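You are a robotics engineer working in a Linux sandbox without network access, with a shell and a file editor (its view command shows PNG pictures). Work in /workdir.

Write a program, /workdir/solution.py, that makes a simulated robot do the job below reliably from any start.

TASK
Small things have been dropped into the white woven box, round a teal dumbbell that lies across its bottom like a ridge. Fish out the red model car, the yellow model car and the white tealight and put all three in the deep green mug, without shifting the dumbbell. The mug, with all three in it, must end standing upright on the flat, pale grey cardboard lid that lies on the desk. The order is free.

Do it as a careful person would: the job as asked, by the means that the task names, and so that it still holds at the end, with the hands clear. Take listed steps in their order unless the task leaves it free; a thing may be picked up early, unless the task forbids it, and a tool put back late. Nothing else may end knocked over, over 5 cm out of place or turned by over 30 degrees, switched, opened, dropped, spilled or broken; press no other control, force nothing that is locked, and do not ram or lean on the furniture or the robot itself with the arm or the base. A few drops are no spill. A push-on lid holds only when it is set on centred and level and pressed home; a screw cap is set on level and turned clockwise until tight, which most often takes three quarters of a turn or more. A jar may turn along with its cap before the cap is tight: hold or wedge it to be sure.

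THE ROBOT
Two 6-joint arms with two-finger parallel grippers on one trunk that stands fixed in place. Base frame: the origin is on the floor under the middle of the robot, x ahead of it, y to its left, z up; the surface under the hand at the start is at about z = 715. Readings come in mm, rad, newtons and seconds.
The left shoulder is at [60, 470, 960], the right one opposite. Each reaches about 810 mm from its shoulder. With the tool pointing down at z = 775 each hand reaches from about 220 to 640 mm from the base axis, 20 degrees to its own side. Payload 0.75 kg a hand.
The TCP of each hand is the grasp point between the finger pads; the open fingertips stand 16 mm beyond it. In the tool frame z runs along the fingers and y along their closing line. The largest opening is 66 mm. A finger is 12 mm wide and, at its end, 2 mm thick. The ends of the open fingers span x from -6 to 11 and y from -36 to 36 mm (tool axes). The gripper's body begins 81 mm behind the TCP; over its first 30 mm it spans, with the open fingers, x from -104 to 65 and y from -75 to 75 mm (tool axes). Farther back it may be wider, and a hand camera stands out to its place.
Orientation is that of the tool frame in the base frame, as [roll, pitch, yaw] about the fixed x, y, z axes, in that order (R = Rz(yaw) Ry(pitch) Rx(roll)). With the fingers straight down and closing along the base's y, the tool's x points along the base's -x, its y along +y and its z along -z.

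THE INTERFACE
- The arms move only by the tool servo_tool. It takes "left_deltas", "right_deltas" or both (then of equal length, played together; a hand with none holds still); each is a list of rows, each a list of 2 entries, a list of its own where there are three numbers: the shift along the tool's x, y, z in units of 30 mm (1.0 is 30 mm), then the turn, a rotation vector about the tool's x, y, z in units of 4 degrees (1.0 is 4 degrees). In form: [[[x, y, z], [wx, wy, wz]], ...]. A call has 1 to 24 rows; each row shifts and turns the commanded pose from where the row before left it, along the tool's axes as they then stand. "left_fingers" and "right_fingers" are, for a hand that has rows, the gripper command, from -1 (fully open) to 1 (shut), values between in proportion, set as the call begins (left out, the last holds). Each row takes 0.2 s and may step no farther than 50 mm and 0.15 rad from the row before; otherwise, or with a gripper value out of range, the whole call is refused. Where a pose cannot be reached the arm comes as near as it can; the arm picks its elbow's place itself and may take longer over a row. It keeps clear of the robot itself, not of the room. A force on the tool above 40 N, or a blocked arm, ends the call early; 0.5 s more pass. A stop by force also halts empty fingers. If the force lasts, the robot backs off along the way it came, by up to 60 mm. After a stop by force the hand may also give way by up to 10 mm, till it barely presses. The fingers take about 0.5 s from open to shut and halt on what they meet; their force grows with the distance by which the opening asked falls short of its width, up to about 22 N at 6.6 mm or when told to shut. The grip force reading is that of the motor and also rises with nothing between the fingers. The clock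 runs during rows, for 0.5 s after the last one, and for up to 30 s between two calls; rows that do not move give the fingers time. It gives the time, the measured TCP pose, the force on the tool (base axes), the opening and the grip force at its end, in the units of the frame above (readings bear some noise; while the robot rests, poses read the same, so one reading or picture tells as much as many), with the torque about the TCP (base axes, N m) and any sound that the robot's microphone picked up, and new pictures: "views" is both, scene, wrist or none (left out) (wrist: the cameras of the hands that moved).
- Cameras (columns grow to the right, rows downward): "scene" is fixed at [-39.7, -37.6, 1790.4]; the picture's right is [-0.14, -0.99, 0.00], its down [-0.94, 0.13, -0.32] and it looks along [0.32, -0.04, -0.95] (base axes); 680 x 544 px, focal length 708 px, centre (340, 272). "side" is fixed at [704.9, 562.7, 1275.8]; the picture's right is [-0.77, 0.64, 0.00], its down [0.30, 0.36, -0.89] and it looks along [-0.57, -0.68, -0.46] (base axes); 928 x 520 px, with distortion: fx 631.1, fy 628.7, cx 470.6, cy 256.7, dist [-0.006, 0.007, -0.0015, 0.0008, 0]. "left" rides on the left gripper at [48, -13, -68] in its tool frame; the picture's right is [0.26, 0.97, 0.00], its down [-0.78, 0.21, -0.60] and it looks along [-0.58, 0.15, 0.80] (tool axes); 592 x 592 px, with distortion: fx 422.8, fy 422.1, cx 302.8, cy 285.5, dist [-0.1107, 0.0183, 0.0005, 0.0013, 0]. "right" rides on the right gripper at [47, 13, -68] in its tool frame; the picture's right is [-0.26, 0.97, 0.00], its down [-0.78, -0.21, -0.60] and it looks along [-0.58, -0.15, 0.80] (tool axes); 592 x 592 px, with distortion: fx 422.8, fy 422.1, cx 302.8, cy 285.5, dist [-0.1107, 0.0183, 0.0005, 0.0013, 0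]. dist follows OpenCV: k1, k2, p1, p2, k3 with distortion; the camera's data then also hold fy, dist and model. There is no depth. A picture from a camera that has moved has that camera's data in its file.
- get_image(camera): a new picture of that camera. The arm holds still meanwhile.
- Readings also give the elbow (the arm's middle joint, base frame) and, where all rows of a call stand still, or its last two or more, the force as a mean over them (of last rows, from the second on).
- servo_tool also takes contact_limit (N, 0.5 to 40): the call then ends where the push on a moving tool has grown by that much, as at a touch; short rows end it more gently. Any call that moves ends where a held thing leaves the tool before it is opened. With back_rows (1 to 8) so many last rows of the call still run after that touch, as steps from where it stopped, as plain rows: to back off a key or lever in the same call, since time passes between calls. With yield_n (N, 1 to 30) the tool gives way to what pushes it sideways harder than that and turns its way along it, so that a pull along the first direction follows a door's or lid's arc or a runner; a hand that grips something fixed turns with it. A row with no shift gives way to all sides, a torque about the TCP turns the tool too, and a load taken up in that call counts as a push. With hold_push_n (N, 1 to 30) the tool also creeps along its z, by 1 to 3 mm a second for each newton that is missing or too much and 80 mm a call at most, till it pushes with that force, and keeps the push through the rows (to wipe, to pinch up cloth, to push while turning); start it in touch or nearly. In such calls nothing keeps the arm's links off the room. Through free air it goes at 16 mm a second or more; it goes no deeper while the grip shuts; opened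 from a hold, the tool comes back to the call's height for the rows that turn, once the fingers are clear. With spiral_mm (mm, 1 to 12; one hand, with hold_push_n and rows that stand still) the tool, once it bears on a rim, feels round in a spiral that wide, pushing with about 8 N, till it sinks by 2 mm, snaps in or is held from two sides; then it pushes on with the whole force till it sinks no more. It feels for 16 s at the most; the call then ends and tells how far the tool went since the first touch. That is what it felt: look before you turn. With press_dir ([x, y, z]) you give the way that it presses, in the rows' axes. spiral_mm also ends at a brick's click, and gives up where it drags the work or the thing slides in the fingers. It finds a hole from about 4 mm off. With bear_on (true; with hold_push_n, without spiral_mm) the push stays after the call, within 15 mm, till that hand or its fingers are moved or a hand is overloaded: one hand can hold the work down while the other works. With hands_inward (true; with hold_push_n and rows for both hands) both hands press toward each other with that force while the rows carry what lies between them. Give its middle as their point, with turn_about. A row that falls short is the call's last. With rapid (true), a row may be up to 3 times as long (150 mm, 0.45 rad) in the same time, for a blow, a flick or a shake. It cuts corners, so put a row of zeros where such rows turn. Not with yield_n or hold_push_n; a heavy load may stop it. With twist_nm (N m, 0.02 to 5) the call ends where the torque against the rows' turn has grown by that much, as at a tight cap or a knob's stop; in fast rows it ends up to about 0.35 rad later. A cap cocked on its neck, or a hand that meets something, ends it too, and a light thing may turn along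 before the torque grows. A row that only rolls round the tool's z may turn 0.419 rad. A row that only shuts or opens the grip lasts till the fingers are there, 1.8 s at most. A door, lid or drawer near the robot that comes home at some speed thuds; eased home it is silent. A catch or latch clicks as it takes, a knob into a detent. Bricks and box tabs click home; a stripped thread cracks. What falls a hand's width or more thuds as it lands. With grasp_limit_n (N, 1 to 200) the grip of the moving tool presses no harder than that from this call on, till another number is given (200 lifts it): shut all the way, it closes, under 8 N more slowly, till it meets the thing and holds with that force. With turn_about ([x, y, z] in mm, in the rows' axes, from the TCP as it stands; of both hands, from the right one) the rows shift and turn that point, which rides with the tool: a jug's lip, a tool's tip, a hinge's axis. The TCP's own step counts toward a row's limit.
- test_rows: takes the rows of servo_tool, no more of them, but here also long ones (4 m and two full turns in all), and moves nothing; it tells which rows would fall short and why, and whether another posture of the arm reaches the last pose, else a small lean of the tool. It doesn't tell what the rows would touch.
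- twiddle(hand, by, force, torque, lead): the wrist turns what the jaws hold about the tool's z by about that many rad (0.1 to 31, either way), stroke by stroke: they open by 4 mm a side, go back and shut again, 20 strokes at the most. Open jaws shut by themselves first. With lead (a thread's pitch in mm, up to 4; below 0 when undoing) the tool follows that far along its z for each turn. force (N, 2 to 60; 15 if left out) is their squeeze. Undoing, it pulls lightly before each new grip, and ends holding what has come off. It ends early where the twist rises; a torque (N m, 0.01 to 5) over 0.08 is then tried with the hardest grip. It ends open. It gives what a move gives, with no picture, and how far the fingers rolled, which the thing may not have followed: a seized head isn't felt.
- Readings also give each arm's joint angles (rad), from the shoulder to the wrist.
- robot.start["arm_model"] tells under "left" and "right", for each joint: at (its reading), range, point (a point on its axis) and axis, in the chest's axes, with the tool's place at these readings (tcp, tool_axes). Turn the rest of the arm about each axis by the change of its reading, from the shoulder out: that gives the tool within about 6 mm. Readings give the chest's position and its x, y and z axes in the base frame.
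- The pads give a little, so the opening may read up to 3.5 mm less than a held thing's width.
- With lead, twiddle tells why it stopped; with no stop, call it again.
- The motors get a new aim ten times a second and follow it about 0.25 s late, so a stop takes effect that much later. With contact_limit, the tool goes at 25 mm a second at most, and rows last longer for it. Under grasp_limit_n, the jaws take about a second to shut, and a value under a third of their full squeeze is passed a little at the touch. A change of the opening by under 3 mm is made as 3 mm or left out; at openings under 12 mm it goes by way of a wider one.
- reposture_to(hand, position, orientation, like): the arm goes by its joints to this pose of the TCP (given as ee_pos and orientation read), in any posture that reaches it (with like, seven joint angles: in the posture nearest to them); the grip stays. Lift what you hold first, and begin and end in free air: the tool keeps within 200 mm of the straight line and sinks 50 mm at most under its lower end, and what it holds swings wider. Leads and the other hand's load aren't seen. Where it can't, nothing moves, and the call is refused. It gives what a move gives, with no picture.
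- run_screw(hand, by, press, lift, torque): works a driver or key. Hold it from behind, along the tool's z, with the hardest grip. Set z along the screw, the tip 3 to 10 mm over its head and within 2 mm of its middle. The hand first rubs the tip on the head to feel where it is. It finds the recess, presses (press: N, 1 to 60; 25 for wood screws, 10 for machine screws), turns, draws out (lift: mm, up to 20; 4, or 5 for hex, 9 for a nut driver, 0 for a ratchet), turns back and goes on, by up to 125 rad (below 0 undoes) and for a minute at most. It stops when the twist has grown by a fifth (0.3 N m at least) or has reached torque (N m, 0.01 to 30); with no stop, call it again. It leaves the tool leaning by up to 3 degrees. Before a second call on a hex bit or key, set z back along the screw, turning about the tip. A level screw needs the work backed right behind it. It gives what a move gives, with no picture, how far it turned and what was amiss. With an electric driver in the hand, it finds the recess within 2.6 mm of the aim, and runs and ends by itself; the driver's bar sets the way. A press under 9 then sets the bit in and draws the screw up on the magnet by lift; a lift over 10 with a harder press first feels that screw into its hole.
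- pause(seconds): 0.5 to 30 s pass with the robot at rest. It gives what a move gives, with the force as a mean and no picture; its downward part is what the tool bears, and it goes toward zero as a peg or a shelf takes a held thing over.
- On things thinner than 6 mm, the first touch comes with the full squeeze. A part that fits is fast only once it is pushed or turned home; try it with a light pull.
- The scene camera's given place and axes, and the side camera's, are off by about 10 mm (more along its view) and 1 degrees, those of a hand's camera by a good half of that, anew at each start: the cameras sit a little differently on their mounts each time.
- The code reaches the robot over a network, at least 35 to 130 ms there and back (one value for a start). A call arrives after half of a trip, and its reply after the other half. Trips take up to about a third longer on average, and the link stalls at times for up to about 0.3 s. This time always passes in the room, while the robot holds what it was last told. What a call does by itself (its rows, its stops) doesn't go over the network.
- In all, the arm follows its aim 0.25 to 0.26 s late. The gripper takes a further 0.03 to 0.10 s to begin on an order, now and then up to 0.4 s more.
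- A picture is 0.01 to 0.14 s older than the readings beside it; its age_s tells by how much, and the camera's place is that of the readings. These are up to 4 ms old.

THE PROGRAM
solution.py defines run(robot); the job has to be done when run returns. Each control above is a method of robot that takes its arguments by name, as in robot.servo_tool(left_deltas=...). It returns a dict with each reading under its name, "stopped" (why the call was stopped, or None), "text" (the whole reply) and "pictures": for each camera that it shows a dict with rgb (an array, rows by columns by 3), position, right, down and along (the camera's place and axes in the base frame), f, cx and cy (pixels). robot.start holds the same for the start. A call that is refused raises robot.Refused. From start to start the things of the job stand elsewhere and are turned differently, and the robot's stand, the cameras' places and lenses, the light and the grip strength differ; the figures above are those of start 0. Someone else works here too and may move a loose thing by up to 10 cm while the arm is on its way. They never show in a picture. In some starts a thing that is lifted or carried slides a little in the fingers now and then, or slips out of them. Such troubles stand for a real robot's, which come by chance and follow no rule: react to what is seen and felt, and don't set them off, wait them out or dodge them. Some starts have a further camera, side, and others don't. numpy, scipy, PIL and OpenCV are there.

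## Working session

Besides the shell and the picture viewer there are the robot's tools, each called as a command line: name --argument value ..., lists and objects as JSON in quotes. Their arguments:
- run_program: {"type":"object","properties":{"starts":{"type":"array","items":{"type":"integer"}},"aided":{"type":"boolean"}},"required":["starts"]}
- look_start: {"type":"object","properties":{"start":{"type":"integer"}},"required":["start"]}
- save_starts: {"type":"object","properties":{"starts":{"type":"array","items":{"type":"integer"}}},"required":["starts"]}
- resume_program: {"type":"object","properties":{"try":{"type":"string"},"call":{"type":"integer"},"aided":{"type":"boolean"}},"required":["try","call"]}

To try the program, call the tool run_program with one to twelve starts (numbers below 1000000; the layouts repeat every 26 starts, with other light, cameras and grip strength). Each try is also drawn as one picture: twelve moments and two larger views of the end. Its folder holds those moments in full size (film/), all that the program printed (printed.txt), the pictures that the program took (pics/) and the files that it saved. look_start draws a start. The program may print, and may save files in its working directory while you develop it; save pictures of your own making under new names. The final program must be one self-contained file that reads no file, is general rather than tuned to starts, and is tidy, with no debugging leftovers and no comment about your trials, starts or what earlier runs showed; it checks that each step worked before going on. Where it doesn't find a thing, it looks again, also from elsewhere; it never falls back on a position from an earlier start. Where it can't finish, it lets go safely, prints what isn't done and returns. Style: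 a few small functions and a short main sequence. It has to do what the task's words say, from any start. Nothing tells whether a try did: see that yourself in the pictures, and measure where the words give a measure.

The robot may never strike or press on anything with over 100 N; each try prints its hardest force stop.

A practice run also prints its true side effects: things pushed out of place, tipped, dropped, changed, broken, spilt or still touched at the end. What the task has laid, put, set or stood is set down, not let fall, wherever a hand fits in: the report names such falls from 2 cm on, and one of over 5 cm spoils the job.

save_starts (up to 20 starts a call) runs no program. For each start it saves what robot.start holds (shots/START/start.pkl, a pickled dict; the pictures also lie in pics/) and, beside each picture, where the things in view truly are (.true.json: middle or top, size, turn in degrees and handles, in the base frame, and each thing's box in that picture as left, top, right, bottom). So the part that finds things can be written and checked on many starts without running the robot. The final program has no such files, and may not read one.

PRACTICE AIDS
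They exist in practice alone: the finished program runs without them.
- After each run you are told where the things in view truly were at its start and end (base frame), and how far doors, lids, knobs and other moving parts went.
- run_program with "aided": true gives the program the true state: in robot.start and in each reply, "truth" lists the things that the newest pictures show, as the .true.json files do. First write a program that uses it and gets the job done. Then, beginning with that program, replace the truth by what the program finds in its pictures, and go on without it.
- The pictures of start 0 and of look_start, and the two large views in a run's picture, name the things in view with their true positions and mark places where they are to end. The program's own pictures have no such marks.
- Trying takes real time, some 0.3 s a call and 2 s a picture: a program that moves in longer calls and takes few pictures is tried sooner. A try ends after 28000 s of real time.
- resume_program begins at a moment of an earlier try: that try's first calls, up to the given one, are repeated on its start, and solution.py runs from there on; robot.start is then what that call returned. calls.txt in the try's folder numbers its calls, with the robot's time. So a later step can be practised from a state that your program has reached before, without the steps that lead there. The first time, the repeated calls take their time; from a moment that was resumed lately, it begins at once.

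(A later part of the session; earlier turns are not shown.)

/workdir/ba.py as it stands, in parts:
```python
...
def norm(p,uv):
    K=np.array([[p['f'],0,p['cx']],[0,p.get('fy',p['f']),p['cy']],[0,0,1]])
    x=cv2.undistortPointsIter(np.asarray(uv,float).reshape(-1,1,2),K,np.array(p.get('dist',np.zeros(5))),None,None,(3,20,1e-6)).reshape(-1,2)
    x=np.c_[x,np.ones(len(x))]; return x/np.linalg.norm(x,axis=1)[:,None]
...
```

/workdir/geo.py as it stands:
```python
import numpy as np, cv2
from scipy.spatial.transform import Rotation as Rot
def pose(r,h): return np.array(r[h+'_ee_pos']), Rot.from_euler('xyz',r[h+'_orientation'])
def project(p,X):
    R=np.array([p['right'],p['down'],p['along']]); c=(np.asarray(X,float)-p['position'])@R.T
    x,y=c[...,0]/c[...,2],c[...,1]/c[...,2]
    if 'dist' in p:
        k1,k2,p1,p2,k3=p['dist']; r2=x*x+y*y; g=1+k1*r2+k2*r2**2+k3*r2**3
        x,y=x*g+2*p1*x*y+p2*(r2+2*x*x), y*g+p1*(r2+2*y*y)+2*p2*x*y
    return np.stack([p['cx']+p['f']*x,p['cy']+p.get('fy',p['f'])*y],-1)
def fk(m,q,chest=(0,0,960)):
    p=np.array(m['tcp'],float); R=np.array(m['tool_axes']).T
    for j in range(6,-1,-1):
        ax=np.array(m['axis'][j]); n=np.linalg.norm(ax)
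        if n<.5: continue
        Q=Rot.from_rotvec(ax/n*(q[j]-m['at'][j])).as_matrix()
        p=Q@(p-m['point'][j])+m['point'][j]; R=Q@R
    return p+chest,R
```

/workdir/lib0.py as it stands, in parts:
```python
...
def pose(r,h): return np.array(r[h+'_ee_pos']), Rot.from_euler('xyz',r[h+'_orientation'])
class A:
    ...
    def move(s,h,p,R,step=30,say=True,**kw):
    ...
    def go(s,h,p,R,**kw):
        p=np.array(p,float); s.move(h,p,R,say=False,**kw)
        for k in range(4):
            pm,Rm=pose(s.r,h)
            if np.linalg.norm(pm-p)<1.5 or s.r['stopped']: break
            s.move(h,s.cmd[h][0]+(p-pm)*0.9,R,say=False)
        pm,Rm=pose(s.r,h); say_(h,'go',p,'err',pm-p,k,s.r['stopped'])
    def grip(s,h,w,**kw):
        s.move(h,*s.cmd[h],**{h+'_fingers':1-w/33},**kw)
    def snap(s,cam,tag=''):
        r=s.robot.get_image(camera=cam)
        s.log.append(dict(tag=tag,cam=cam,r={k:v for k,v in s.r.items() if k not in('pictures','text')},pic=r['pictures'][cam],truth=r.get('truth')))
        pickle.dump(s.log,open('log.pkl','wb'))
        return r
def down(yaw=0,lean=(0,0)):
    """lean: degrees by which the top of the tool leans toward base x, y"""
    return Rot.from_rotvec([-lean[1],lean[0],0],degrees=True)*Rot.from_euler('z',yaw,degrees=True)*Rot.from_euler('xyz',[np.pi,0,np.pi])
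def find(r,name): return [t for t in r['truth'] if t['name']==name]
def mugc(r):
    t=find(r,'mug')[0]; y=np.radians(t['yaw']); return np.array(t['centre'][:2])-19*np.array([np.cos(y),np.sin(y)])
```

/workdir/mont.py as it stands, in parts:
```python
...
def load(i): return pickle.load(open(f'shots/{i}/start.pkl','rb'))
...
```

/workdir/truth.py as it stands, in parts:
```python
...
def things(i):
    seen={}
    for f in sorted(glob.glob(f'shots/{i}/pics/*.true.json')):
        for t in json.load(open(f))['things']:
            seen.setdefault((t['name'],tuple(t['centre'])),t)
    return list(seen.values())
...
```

View /workdir/tmp/m.png

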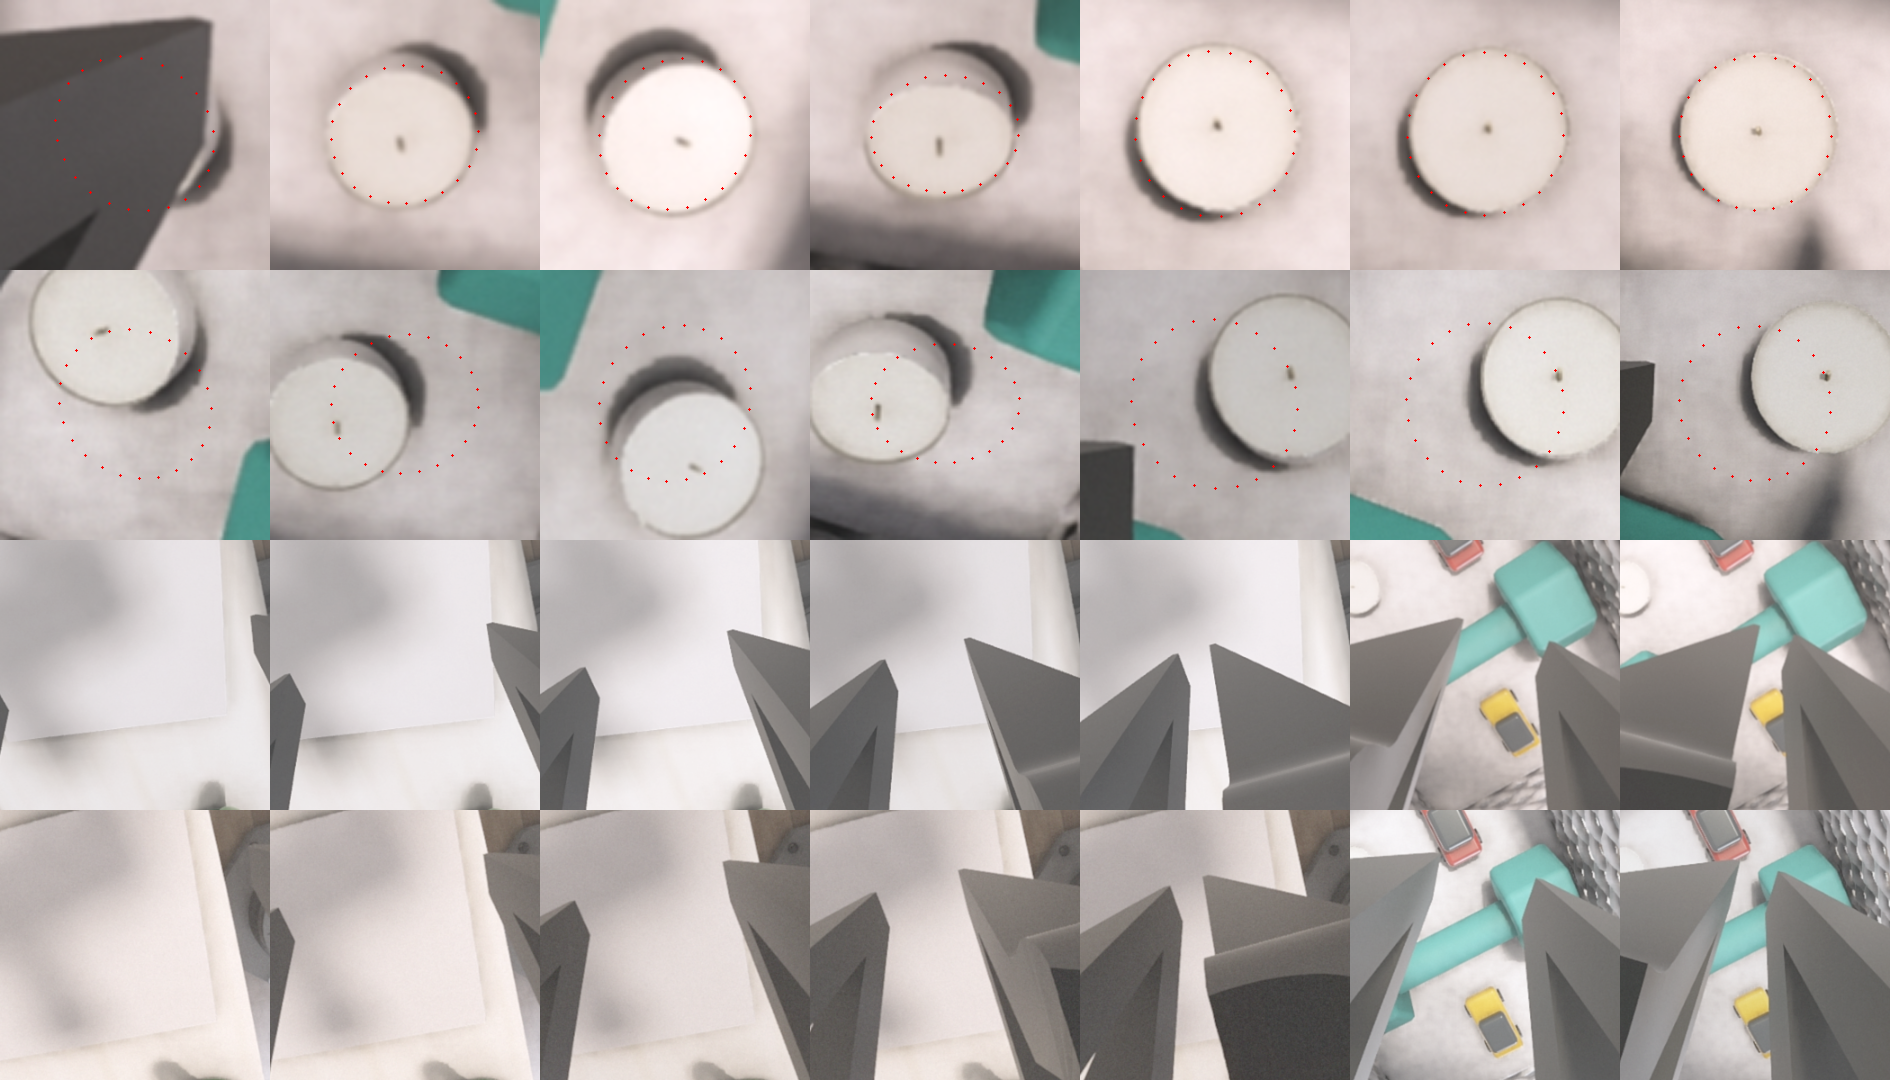

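```bash
cd /workdir
cat lib0.py > solution.py; cat >> solution.py <<'E'
def T(a,name,near): return min(find(a.r,name),key=lambda t:np.linalg.norm(np.subtract(t['centre'],near)))
def run(robot):
    a=A(robot); h='left'
    box=np.array(find(a.r,'woven box')[0]['centre'])*[1,1,0]; mug=np.r_[mugc(a.r),0]
    a.move('right',[250,-550,1000],down(0))
    for name,off,R,R2,zz in (('tealight',(40,-80,731),down(90,(-6,15)),down(-65),825),('model car',(0,80,738),down(-90,(0,-22)),down(-65,(-10,24)),812),('model car',(-40,-80,738),down(90,(9,18)),down(-65,(-10,24)),812)):
        z=R.apply([0,0,1]); tgt=np.array(T(a,name,box+off)['centre']); tgt[2]=742
        a.move(h,box+[0,0,950],down(0))
        a.go(h,tgt-z*170,R); a.snap(h); a.grip(h,52)
        a.go(h,tgt-z*50,R,step=15); a.go(h,tgt,R,step=15); a.snap(h)
        a.grip(h,0); a.grip(h,0); a.go(h,tgt-z*170,R)
        a.move(h,box+[0,-100,930],down(0))
        a.go(h,mug+[0,0,900],R2); a.snap(h)
        for z in (850,zz):
            c=np.array(T(a,name,pose(a.r,h)[0])['centre'])
            a.go(h,pose(a.r,h)[0]+mug+[0,0,z]-c,R2,step=10); a.snap(h,'held')
        t=T(a,name,pose(a.r,h)[0]); print(t['centre'],t['tilt'],end=' -> ')
        w=a.r['left_gripper_width']+8; a.grip(h,w); a.grip(h,w)
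        a.go(h,mug+[0,0,900],R2); a.go(h,mug+[-20,40,900],down(-65,(7,-15))); a.snap(h,'in')
        t=T(a,name,mug+[0,0,750]); print(t['centre'],t['tilt'],mug)
    a.move(h,box+[0,0,950],down(0)); a.grip(h,0)
    for R,p0,d in ((down(0,(-25,0)),(80,85,790),(1,0,0)),(down(-90,(0,-25)),(0,110,790),(0,1,0))):
        a.go(h,box+[0,p0[1]/2,950],R); a.go(h,box+p0,R)
        for k in range(14):
            a.move(h,a.cmd[h][0]+3*np.array(d),R,say=False)
            print((pose(a.r,h)[0]-box)@d//.1/10,round(np.dot(a.r['left_wrist_force'],d)),end='; ')
        a.snap(h,'wall'); print(find(a.r,'woven box')[0]['centre']); a.go(h,box+p0,R); a.go(h,box+[0,p0[1]/2,950],R)
E
```

```text
(no output)
```

run_program --starts '[15]' --aided true

```text
start 15: the program ran to its end; ended at 185 s after 178 calls; force stops 0; side effects: none; picture: runs/007_start15/film.png
truly, at the start (base frame, mm): model car middle [380.0, 330.0, 738.0], turned -90.0 degrees; mug middle [317.0, -1.0, 762.0], turned 27.0 degrees; model car middle [340.0, 170.0, 738.0], turned -90.0 degrees; tealight middle [420.0, 170.0, 731.0], turned -90.0 degrees; box lid middle [333.0, -296.0, 721.0], turned -143.0 degrees; dumbbell middle [380.0, 250.0, 756.0], turned 0.0 degrees; woven box middle [380.0, 250.0, 782.0], turned -90.0 degrees; model car rear wheels middle [340.0, 189.0, 729.0], turned to -0.0 degrees (shut 0.0, open 360.0); start key middle [557.0, 5.0, 751.0], slid to -0.0 (shut 0.0, open 2.0); model car front wheels middle [340.0, 151.0, 729.0], turned to -0.0 degrees (shut 0.0, open 360.0); model car front wheels middle [380.0, 311.0, 729.0], turned to -0.0 degrees (shut 0.0, open 360.0); model car rear wheels middle [380.0, 349.0, 729.0], turned to -0.0 degrees (shut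 0.0, open 360.0); timer dial middle [575.0, 85.0, 759.0], turned to 0.0 degrees (shut 0.0, open 270.0); stretch timer middle [570.0, 50.0, 733.0], turned -90.0 degrees; massage ball middle [610.0, 240.0, 752.0], turned -90.0 degrees; hourglass middle [685.0, -55.0, 777.0], turned -90.0 degrees
truly, at the end (base frame, mm): model car middle [294.0, -8.0, 751.0], turned -79.0 degrees; mug middle [316.0, -2.0, 762.0], turned 24.0 degrees; model car middle [300.0, -10.0, 781.0], turned -58.0 degrees; tealight middle [309.0, -19.0, 738.0], turned 109.0 degrees; box lid middle [333.0, -296.0, 721.0], turned -143.0 degrees; dumbbell middle [394.0, 268.0, 756.0], turned -4.0 degrees; woven box middle [394.0, 268.0, 782.0], turned -94.0 degrees; massage ball middle [610.0, 320.0, 752.0], turned -90.0 degrees; massage ball middle [610.0, 240.0, 752.0], turned -90.0 degrees; ball tray middle [610.0, 280.0, 730.0], turned -90.0 degrees; timer dial middle [575.0, 85.0, 759.0], turned to 0.0 degrees (shut 0.0, open 270.0); model car rear wheels middle [288.0, 7.0, 781.0], turned to -10.1 degrees (shut 0.0, open 360.0); dumbbell middle [640.0, 450.0, 741.0], turned 5.0 degrees; model car front wheels middle [305.0, -21.0, 798.0], turned to 159.9 degrees (shut 0.0, open 360.0); stretch timer middle [570.0, 50.0, 733.0], turned -90.0 degrees; resistance tube grip middle [698.0, 346.0, 728.0], turned -90.0 degrees
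truly, parts that move: model car rear wheels turns from 0 (shut) to 360 (open) degrees: -0 at the start, -0 to -0 on the way, -0 at the end; start key slides from 0 (shut) to 2 (open) mm: -0 at the start, -0 to -0 on the way, -0 at the end; model car front wheels turns from 0 (shut) to 360 (open) degrees: -0 at the start, -0 to -0 on the way, -0 at the end; model car front wheels turns from 0 (shut) to 360 (open) degrees: -0 at the start, -0 to -0 on the way, 0 at the end; model car rear wheels turns from 0 (shut) to 360 (open) degrees: -0 at the start, -0 to -0 on the way, 0 at the end; timer dial turns from 0 (shut) to 270 (open) degrees: 0 at the start, 0 to 0 on the way, 0 at the end; model car rear wheels turns from 0 (shut) to 360 (open) degrees: -0 at the start, -10.3 to -0 on the way, -10.1 at the end; left pedal turns from 0 (shut) to 360 (open) degrees: -0 at the start, -0 to -0 on the way, -0 at the end
[300.0, -11.0, 826.0] 17 -> [305.0, -15.0, 741.0] 90 [300.1  -9.6   0. ]
[299.0, -9.0, 810.0] 48 -> [293.0, -8.0, 751.0] 37 [300.1  -9.6   0. ]
[301.0, -11.0, 812.0] 125 -> [294.0, -8.0, 751.0] 36 [300.1  -9.6   0. ]
82.9 -12; 86.6 -13; 89.1 -14; 92.4 -12; 95.6 -13; 98.8 -13; 100.9 -16; 102.3 -20; 104.3 -22; 106.9 -21; 109.9 -22; 113.8 -21; 117.1 -21; 120.1 -22; [395.0, 252.0, 782.0]
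113.6 -2; 114.9 -7; 119.1 -8; 121.9 -7; 124.3 -8; 127.3 -8; 128.1 -12; 128.3 -13; 131.1 -14; 133.3 -13; 138.6 -12; 138.6 -14; 144.1 -13; 145.1 -14; [394.0, 268.0, 782.0]
```

```bash
cd /workdir
python3 - <<'E'
from geo import *; from mont import *; from truth import *
np.set_printoptions(precision=0,suppress=True,linewidth=200)
import collections
S=collections.defaultdict(list)
for i in range(26):
    s=load(i)
    for cam in('scene','left','right'):
        p=s['pictures'][cam]; hsv=cv2.cvtColor(p['rgb'].astype(np.float32)/255,cv2.COLOR_RGB2HSV)
        for t in json.load(open(f'shots/{i}/pics/000_{cam}.true.json'))['things']:
            if 'box' not in t or t['name'] not in('model car','mug','dumbbell','hourglass','massage ball'): continue
            b=np.clip(t['box'],0,999); c=hsv[b[1]:b[3],b[0]:b[2]].reshape(-1,3); c=c[(c[:,1]>.3)&(c[:,2]>.2)]
            if len(c)<60: continue
            h=(c[:,0]+60)%360-60; m=np.median(h); c=c[abs(h-m)<25]; h=h[abs(h-m)<25]
            if len(c)<30: continue
            S[t['name'],int(np.digitize(m,[14,34,70,150,200]))].append([*np.percentile(h,[10,50,90]),*(100*np.percentile(c[:,1],[50])),*(100*np.percentile(c[:,2],[50]))])
for k,v in sorted(S.items()): print(k,len(v),'min',np.min(v,0),'med',np.median(v,0),'max',np.max(v,0))
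# robot plate edge
s=load(0); print({c:(round(load(i)['pictures'][c]['f']) ) for i in (0,) for c in ('scene','left')},[round(load(i)['pictures']['left']['f']) for i in range(8)],[load(i)['pictures']['left']['rgb'].shape[0] for i in range(8)])
print(np.array([load(i)['left_ee_pos']+load(i)['right_ee_pos']+load(i)['chest position'] for i in range(26)]).min(0),np.array([load(i)['left_ee_pos']+load(i)['right_ee_pos']+load(i)['chest position'] for i in range(26)]).max(0))
def ray(p,u):
    return p['right']*(u[0]-p['cx'])/p['f']+p['down']*(u[1]-p['cy'])/p['f']+p['along']
for i,us in ((0,[(0,397),(680,293)]),(21,[(0,252),(600,228)]),(15,[(0,340),(680,322)]),(7,[(20,215),(680,250)])):
    p=load(i)['pictures']['scene']; print(i,[p['position']+ray(p,u)*(833-p['position'][2])/ray(p,u)[2] for u in us])
E
df -h /workdir | tail -1
```

```text
('dumbbell', 0) 1 min [-7. -3.  0. 48. 46.] med [-7. -3.  0. 48. 46.] max [-7. -3.  0. 48. 46.]
('dumbbell', 4) 55 min [161. 164. 166.  39.  33.] med [171. 173. 175.  44.  55.] max [181. 184. 186.  50.  65.]
('hourglass', 1) 14 min [27. 30. 33. 45. 54.] med [28. 32. 36. 49. 70.] max [30. 33. 44. 53. 95.]
('hourglass', 2) 4 min [30. 34. 36. 42. 73.] med [31. 35. 37. 48. 79.] max [34. 36. 39. 49. 91.]
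('massage ball', 1) 26 min [12. 15. 17. 53. 62.] med [15. 18. 20. 67. 84.] max [18. 21. 22. 70. 92.]
('massage ball', 3) 34 min [ 95.  99. 102.  36.  53.] med [103. 106. 111.  41.  68.] max [120. 124. 139.  44.  82.]
('model car', 0) 59 min [-7. -3.  1. 36. 41.] med [ 2.  4.  5. 57. 62.] max [ 6.  8. 12. 64. 80.]
('model car', 1) 2 min [28. 33. 37. 51. 51.] med [29. 34. 37. 58. 55.] max [29. 34. 37. 65. 58.]
('model car', 2) 49 min [29. 35. 37. 49. 48.] med [35. 39. 43. 62. 71.] max [43. 45. 48. 70. 91.]
('mug', 1) 1 min [29. 31. 33. 32. 47.] med [29. 31. 33. 32. 47.] max [29. 31. 33. 32. 47.]
('mug', 3) 64 min [68. 82. 88. 31. 32.] med [ 94.  99. 104.  35.  46.] max [129. 132. 134.  40.  64.]
{'scene': 708, 'left': 423} [423, 423, 423, 423, 423, 423, 423, 423] [592, 592, 592, 592, 592, 592, 592, 592]
[ 275.   55.  994.  263. -312.  995.   -0.   -0.  960.] [ 388.  274. 1118.  428.  -55. 1126.    0.    0.  960.]
0 [array([169., 396., 833.]), array([ 185., -554.,  833.])]
21 [array([ 208., -565.,  833.]), array([198., 319., 833.])]
15 [array([193., 426., 833.]), array([ 185., -517.,  833.])]
7 [array([ 176., -602.,  833.]), array([183., 369., 833.])]
/dev/vda        252G  1.9G   80G   3% /
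```

```bash
cd /workdir; ls; cat geo.py; cat truth.py; cat mont.py
```

```text
ba.py
geo.py
lib0.py
mont.py
pics
runs
shots
solution.py
start0
tmp
truth.py
import numpy as np, cv2
from scipy.spatial.transform import Rotation as Rot
def pose(r,h): return np.array(r[h+'_ee_pos']), Rot.from_euler('xyz',r[h+'_orientation'])
def project(p,X):
    R=np.array([p['right'],p['down'],p['along']]); c=(np.asarray(X,float)-p['position'])@R.T
    x,y=c[...,0]/c[...,2],c[...,1]/c[...,2]
    if 'dist' in p:
        k1,k2,p1,p2,k3=p['dist']; r2=x*x+y*y; g=1+k1*r2+k2*r2**2+k3*r2**3
        x,y=x*g+2*p1*x*y+p2*(r2+2*x*x), y*g+p1*(r2+2*y*y)+2*p2*x*y
    return np.stack([p['cx']+p['f']*x,p['cy']+p.get('fy',p['f'])*y],-1)
def fk(m,q,chest=(0,0,960)):
    p=np.array(m['tcp'],float); R=np.array(m['tool_axes']).T
    for j in range(6,-1,-1):
        ax=np.array(m['axis'][j]); n=np.linalg.norm(ax)
        if n<.5: continue
        Q=Rot.from_rotvec(ax/n*(q[j]-m['at'][j])).as_matrix()
        p=Q@(p-m['point'][j])+m['point'][j]; R=Q@R
    return p+chest,R
import json,glob,pickle
def things(i):
    seen={}
    for f in sorted(glob.glob(f'shots/{i}/pics/*.true.json')):
        for t in json.load(open(f))['things']:
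            seen.setdefault((t['name'],tuple(t['centre'])),t)
    return list(seen.values())
if __name__=='__main__':
  for i in range(26):
    T=things(i); s=pickle.load(open(f'shots/{i}/start.pkl','rb'))
    o=f'{i}: '
    for n in ['woven box','dumbbell','model car','tealight','mug','box lid']:
        for t in T:
            if t['name']==n: o+=f"{n[:5]} {[int(x) for x in t['centre']]} y{int(t['yaw'])} "+(f"s{[int(x) for x in t['size']]} " if n in('mug','box lid') else '')+(f"t{t['tilt']}" if t['tilt'] else '')+'|'
    print(o)
import pickle,sys,cv2,numpy as np
def load(i): return pickle.load(open(f'shots/{i}/start.pkl','rb'))
def mont(ims,cols,name,scale=1):
    h=max(i.shape[0] for i in ims); w=max(i.shape[1] for i in ims)
    rows=(len(ims)+cols-1)//cols
    M=np.zeros((rows*h,cols*w,3),np.uint8)
    for k,im in enumerate(ims):
        M[k//cols*h:k//cols*h+im.shape[0],k%cols*w:k%cols*w+im.shape[1]]=im
    if scale!=1: M=cv2.resize(M,None,fx=scale,fy=scale,interpolation=cv2.INTER_AREA if scale<1 else cv2.INTER_CUBIC)
    cv2.imwrite(name,M[...,::-1])
def lab(im,t):
    im=np.ascontiguousarray(im).copy(); cv2.putText(im,str(t),(5,25),0,0.8,(255,0,255),2); return im
if __name__=='__main__':
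    for g in range(3):
        ims=[lab(load(i)['pictures']['scene']['rgb'],i) for i in range(g*9,min(26,g*9+9))]
        mont(ims,3,f'tmp/scenes{g}.png')
```

```bash
cd /workdir; cat lib0.py; cat ba.py; cat solution.py | tail -80; ls runs; ls tmp | head -80
```

```text
import numpy as np, pickle
from scipy.spatial.transform import Rotation as Rot
np.set_printoptions(precision=1,suppress=True)
def say_(*a): print(*a,file=open("say.txt","a"))
def pose(r,h): return np.array(r[h+'_ee_pos']), Rot.from_euler('xyz',r[h+'_orientation'])
class A:
    def __init__(s,robot):
        s.robot=robot; s.r=robot.start; s.cmd={h:pose(s.r,h) for h in('left','right')}; s.log=[]
    def move(s,h,p,R,step=30,say=True,**kw):
        p0,R0=s.cmd[h]; p=np.array(p,float)
        rv=(R0.inv()*R).as_rotvec()
        n=max(1,int(np.ceil(max(np.linalg.norm(p-p0)/step,np.linalg.norm(rv)/0.12))))
        rows=[]
        for k in range(n):
            Rk=R0*Rot.from_rotvec(rv*k/n)
            rows.append([(Rk.inv().apply((p-p0)/n)/30).tolist(),(np.degrees(rv/n)/4).tolist()])
        for k in range(0,n,24):
            s.r=s.robot.servo_tool(**{h+'_deltas':rows[k:k+24]},**kw)
            if s.r['stopped']: break
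        s.cmd[h]=(p,R)
        pm,Rm=pose(s.r,h)
        if s.r['stopped']: s.cmd[h]=(pm,Rm)
        if say: say_(h,'cmd',p,'err',pm-p,np.degrees((Rm*R.inv()).as_rotvec()),'F',s.r[h+'_wrist_force'],'w',s.r[h+'_gripper_width'],s.r[h+'_grasp_force'],s.r['stopped'],s.r['time_s'])
    def go(s,h,p,R,**kw):
        p=np.array(p,float); s.move(h,p,R,say=False,**kw)
        for k in range(4):
            pm,Rm=pose(s.r,h)
            if np.linalg.norm(pm-p)<1.5 or s.r['stopped']: break
            s.move(h,s.cmd[h][0]+(p-pm)*0.9,R,say=False)
        pm,Rm=pose(s.r,h); say_(h,'go',p,'err',pm-p,k,s.r['stopped'])
    def grip(s,h,w,**kw):
        s.move(h,*s.cmd[h],**{h+'_fingers':1-w/33},**kw)
    def snap(s,cam,tag=''):
        r=s.robot.get_image(camera=cam)
        s.log.append(dict(tag=tag,cam=cam,r={k:v for k,v in s.r.items() if k not in('pictures','text')},pic=r['pictures'][cam],truth=r.get('truth')))
        pickle.dump(s.log,open('log.pkl','wb'))
        return r
def down(yaw=0,lean=(0,0)):
    """lean: degrees by which the top of the tool leans toward base x, y"""
    return Rot.from_rotvec([-lean[1],lean[0],0],degrees=True)*Rot.from_euler('z',yaw,degrees=True)*Rot.from_euler('xyz',[np.pi,0,np.pi])
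def find(r,name): return [t for t in r['truth'] if t['name']==name]
def mugc(r):
    t=find(r,'mug')[0]; y=np.radians(t['yaw']); return np.array(t['centre'][:2])-19*np.array([np.cos(y),np.sin(y)])
import pickle,sys,itertools,time
from geo import *; from mont import *
from scipy.optimize import least_squares
np.set_printoptions(precision=2,suppress=True,linewidth=200)
def norm(p,uv):
    K=np.array([[p['f'],0,p['cx']],[0,p.get('fy',p['f']),p['cy']],[0,0,1]])
    x=cv2.undistortPointsIter(np.asarray(uv,float).reshape(-1,1,2),K,np.array(p.get('dist',np.zeros(5))),None,None,(3,20,1e-6)).reshape(-1,2)
    x=np.c_[x,np.ones(len(x))]; return x/np.linalg.norm(x,axis=1)[:,None]
def feats(p):
    g=cv2.createCLAHE(2,(4,4)).apply(cv2.cvtColor(p['rgb'],cv2.COLOR_RGB2GRAY))
    k,d=cv2.SIFT_create(2000,contrastThreshold=0.02,enable_precise_upscale=True).detectAndCompute(g,None)
    d=np.sqrt(d/d.sum(1,keepdims=True))
    return np.array([a.pt for a in k])+.5,d
def matches(V):
    F=[feats(l['pic']) for l in V]; M=[]
    for i,j in itertools.combinations(range(len(V)),2):
        m=[a for a,b in cv2.BFMatcher().knnMatch(F[i][1],F[j][1],2) if a.distance<.75*b.distance]
        if not m: continue
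        a=F[i][0][[x.queryIdx for x in m]]; b=F[j][0][[x.trainIdx for x in m]]
        ok=np.linalg.norm(a-b,axis=1)>3
        if ok.sum(): M+=[(i,j,x,y) for x,y in zip(norm(V[i]['pic'],a[ok]),norm(V[j]['pic'],b[ok]))]
    return [np.array(x) for x in zip(*M)]
def cams(V,m,x,free=None):
    P=[];R=[]
    for k,l in enumerate(V):
        q=np.array(l['r'][l['cam']+'_joint angles']); p0,R0=fk(m,q); p1,R1=fk(m,q+np.radians(np.r_[x[:2],0,x[2:6]]))
        D=R1@R0.T; pic=l['pic']; C=D@np.array([pic['right'],pic['down'],pic['along']]).T
        p=p1+D@(pic['position']-p0)+C@x[6:9]; C=C@Rot.from_rotvec(np.radians(x[9:12])).as_matrix()
        if free is not None: p=p+free[k,:3]; C=Rot.from_rotvec(np.radians(free[k,3:])).as_matrix()@C
        P.append(p);R.append(C)
    return np.array(P),np.array(R)
def epi(P,R,M):
    i,j,a,b=M; a=np.einsum('nij,nj->ni',R[i],a); b=np.einsum('nij,nj->ni',R[j],b); t=P[j]-P[i]
    na=np.cross(t,a); nb=np.cross(t,b)
    return 423*(na*b).sum(1)/np.sqrt((na**2).sum(1)+(nb**2).sum(1))
def calib(V,m,M):
    x=np.zeros(12); sig=np.r_[[1.5]*6,[4]*3,[2]*3]
    for c in (15,5,2,1):
        f=lambda x:np.r_[(lambda e:c*np.sign(e)*np.sqrt(np.log1p((e/c)**2)))(epi(*cams(V,m,x),M)),x/sig*2]
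        x=least_squares(f,x).x
    return x
if __name__=='__main__':
  for s in (0,4,8):
    log=pickle.load(open(f'runs/006_start{s}/log.pkl','rb'))
    for h in('left','right'):
        V=[l for l in log if l['tag']=='cal' and l['cam']==h]; m=load(s)['arm_model'][h]
        t=time.time(); M=matches(V); x=calib(V,m,M); e=epi(*cams(V,m,x),M); ok=abs(e)<3
        print(s,h,len(e),ok.sum(),'rms %.2f'%e[ok].std(),x,'%.1fs'%(time.time()-t))
        M2=[a[abs(e)<5] for a in M]; n=len(V)
        r=least_squares(lambda y:np.r_[epi(*cams(V,m,x,y.reshape(n,6)),M2),(y.reshape(n,6)/[2,2,2,.5,.5,.5]).ravel()],np.zeros(6*n),loss='soft_l1',f_scale=.7)
        e=r.fun[:-6*n]; print('   free rms %.2f'%e[abs(e)<3].std(),'per-view dev',r.x.reshape(n,6).std(0),np.bincount(np.r_[M2[0],M2[1]]))
import numpy as np, pickle
from scipy.spatial.transform import Rotation as Rot
np.set_printoptions(precision=1,suppress=True)
def say_(*a): print(*a,file=open("say.txt","a"))
def pose(r,h): return np.array(r[h+'_ee_pos']), Rot.from_euler('xyz',r[h+'_orientation'])
class A:
    def __init__(s,robot):
        s.robot=robot; s.r=robot.start; s.cmd={h:pose(s.r,h) for h in('left','right')}; s.log=[]
    def move(s,h,p,R,step=30,say=True,**kw):
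        p0,R0=s.cmd[h]; p=np.array(p,float)
        rv=(R0.inv()*R).as_rotvec()
        n=max(1,int(np.ceil(max(np.linalg.norm(p-p0)/step,np.linalg.norm(rv)/0.12))))
        rows=[]
        for k in range(n):
            Rk=R0*Rot.from_rotvec(rv*k/n)
            rows.append([(Rk.inv().apply((p-p0)/n)/30).tolist(),(np.degrees(rv/n)/4).tolist()])
        for k in range(0,n,24):
            s.r=s.robot.servo_tool(**{h+'_deltas':rows[k:k+24]},**kw)
            if s.r['stopped']: break
        s.cmd[h]=(p,R)
        pm,Rm=pose(s.r,h)
        if s.r['stopped']: s.cmd[h]=(pm,Rm)
        if say: say_(h,'cmd',p,'err',pm-p,np.degrees((Rm*R.inv()).as_rotvec()),'F',s.r[h+'_wrist_force'],'w',s.r[h+'_gripper_width'],s.r[h+'_grasp_force'],s.r['stopped'],s.r['time_s'])
    def go(s,h,p,R,**kw):
        p=np.array(p,float); s.move(h,p,R,say=False,**kw)
        for k in range(4):
            pm,Rm=pose(s.r,h)
            if np.linalg.norm(pm-p)<1.5 or s.r['stopped']: break
            s.move(h,s.cmd[h][0]+(p-pm)*0.9,R,say=False)
        pm,Rm=pose(s.r,h); say_(h,'go',p,'err',pm-p,k,s.r['stopped'])
    def grip(s,h,w,**kw):
        s.move(h,*s.cmd[h],**{h+'_fingers':1-w/33},**kw)
    def snap(s,cam,tag=''):
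        r=s.robot.get_image(camera=cam)
        s.log.append(dict(tag=tag,cam=cam,r={k:v for k,v in s.r.items() if k not in('pictures','text')},pic=r['pictures'][cam],truth=r.get('truth')))
        pickle.dump(s.log,open('log.pkl','wb'))
        return r
def down(yaw=0,lean=(0,0)):
    """lean: degrees by which the top of the tool leans toward base x, y"""
    return Rot.from_rotvec([-lean[1],lean[0],0],degrees=True)*Rot.from_euler('z',yaw,degrees=True)*Rot.from_euler('xyz',[np.pi,0,np.pi])
def find(r,name): return [t for t in r['truth'] if t['name']==name]
def mugc(r):
    t=find(r,'mug')[0]; y=np.radians(t['yaw']); return np.array(t['centre'][:2])-19*np.array([np.cos(y),np.sin(y)])
def T(a,name,near): return min(find(a.r,name),key=lambda t:np.linalg.norm(np.subtract(t['centre'],near)))
def run(robot):
    a=A(robot); h='left'
    box=np.array(find(a.r,'woven box')[0]['centre'])*[1,1,0]; mug=np.r_[mugc(a.r),0]
    a.move('right',[250,-550,1000],down(0))
    for name,off,R,R2,zz in (('tealight',(40,-80,731),down(90,(-6,15)),down(-65),825),('model car',(0,80,738),down(-90,(0,-22)),down(-65,(-10,24)),812),('model car',(-40,-80,738),down(90,(9,18)),down(-65,(-10,24)),812)):
        z=R.apply([0,0,1]); tgt=np.array(T(a,name,box+off)['centre']); tgt[2]=742
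        a.move(h,box+[0,0,950],down(0))
        a.go(h,tgt-z*170,R); a.snap(h); a.grip(h,52)
        a.go(h,tgt-z*50,R,step=15); a.go(h,tgt,R,step=15); a.snap(h)
        a.grip(h,0); a.grip(h,0); a.go(h,tgt-z*170,R)
        a.move(h,box+[0,-100,930],down(0))
        a.go(h,mug+[0,0,900],R2); a.snap(h)
        for z in (850,zz):
            c=np.array(T(a,name,pose(a.r,h)[0])['centre'])
            a.go(h,pose(a.r,h)[0]+mug+[0,0,z]-c,R2,step=10); a.snap(h,'held')
        t=T(a,name,pose(a.r,h)[0]); print(t['centre'],t['tilt'],end=' -> ')
        w=a.r['left_gripper_width']+8; a.grip(h,w); a.grip(h,w)
        a.go(h,mug+[0,0,900],R2); a.go(h,mug+[-20,40,900],down(-65,(7,-15))); a.snap(h,'in')
        t=T(a,name,mug+[0,0,750]); print(t['centre'],t['tilt'],mug)
    a.move(h,box+[0,0,950],down(0)); a.grip(h,0)
    for R,p0,d in ((down(0,(-25,0)),(80,85,790),(1,0,0)),(down(-90,(0,-25)),(0,110,790),(0,1,0))):
        a.go(h,box+[0,p0[1]/2,950],R); a.go(h,box+p0,R)
        for k in range(14):
            a.move(h,a.cmd[h][0]+3*np.array(d),R,say=False)
            print((pose(a.r,h)[0]-box)@d//.1/10,round(np.dot(a.r['left_wrist_force'],d)),end='; ')
        a.snap(h,'wall'); print(find(a.r,'woven box')[0]['centre']); a.go(h,box+p0,R); a.go(h,box+[0,p0[1]/2,950],R)
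003_start0
004_start15
005_start0
005_start20
005_start7
006_start0
006_start4
006_start8
007_start15
m.png
scenes0.png
scenes1.png
scenes2.png
```

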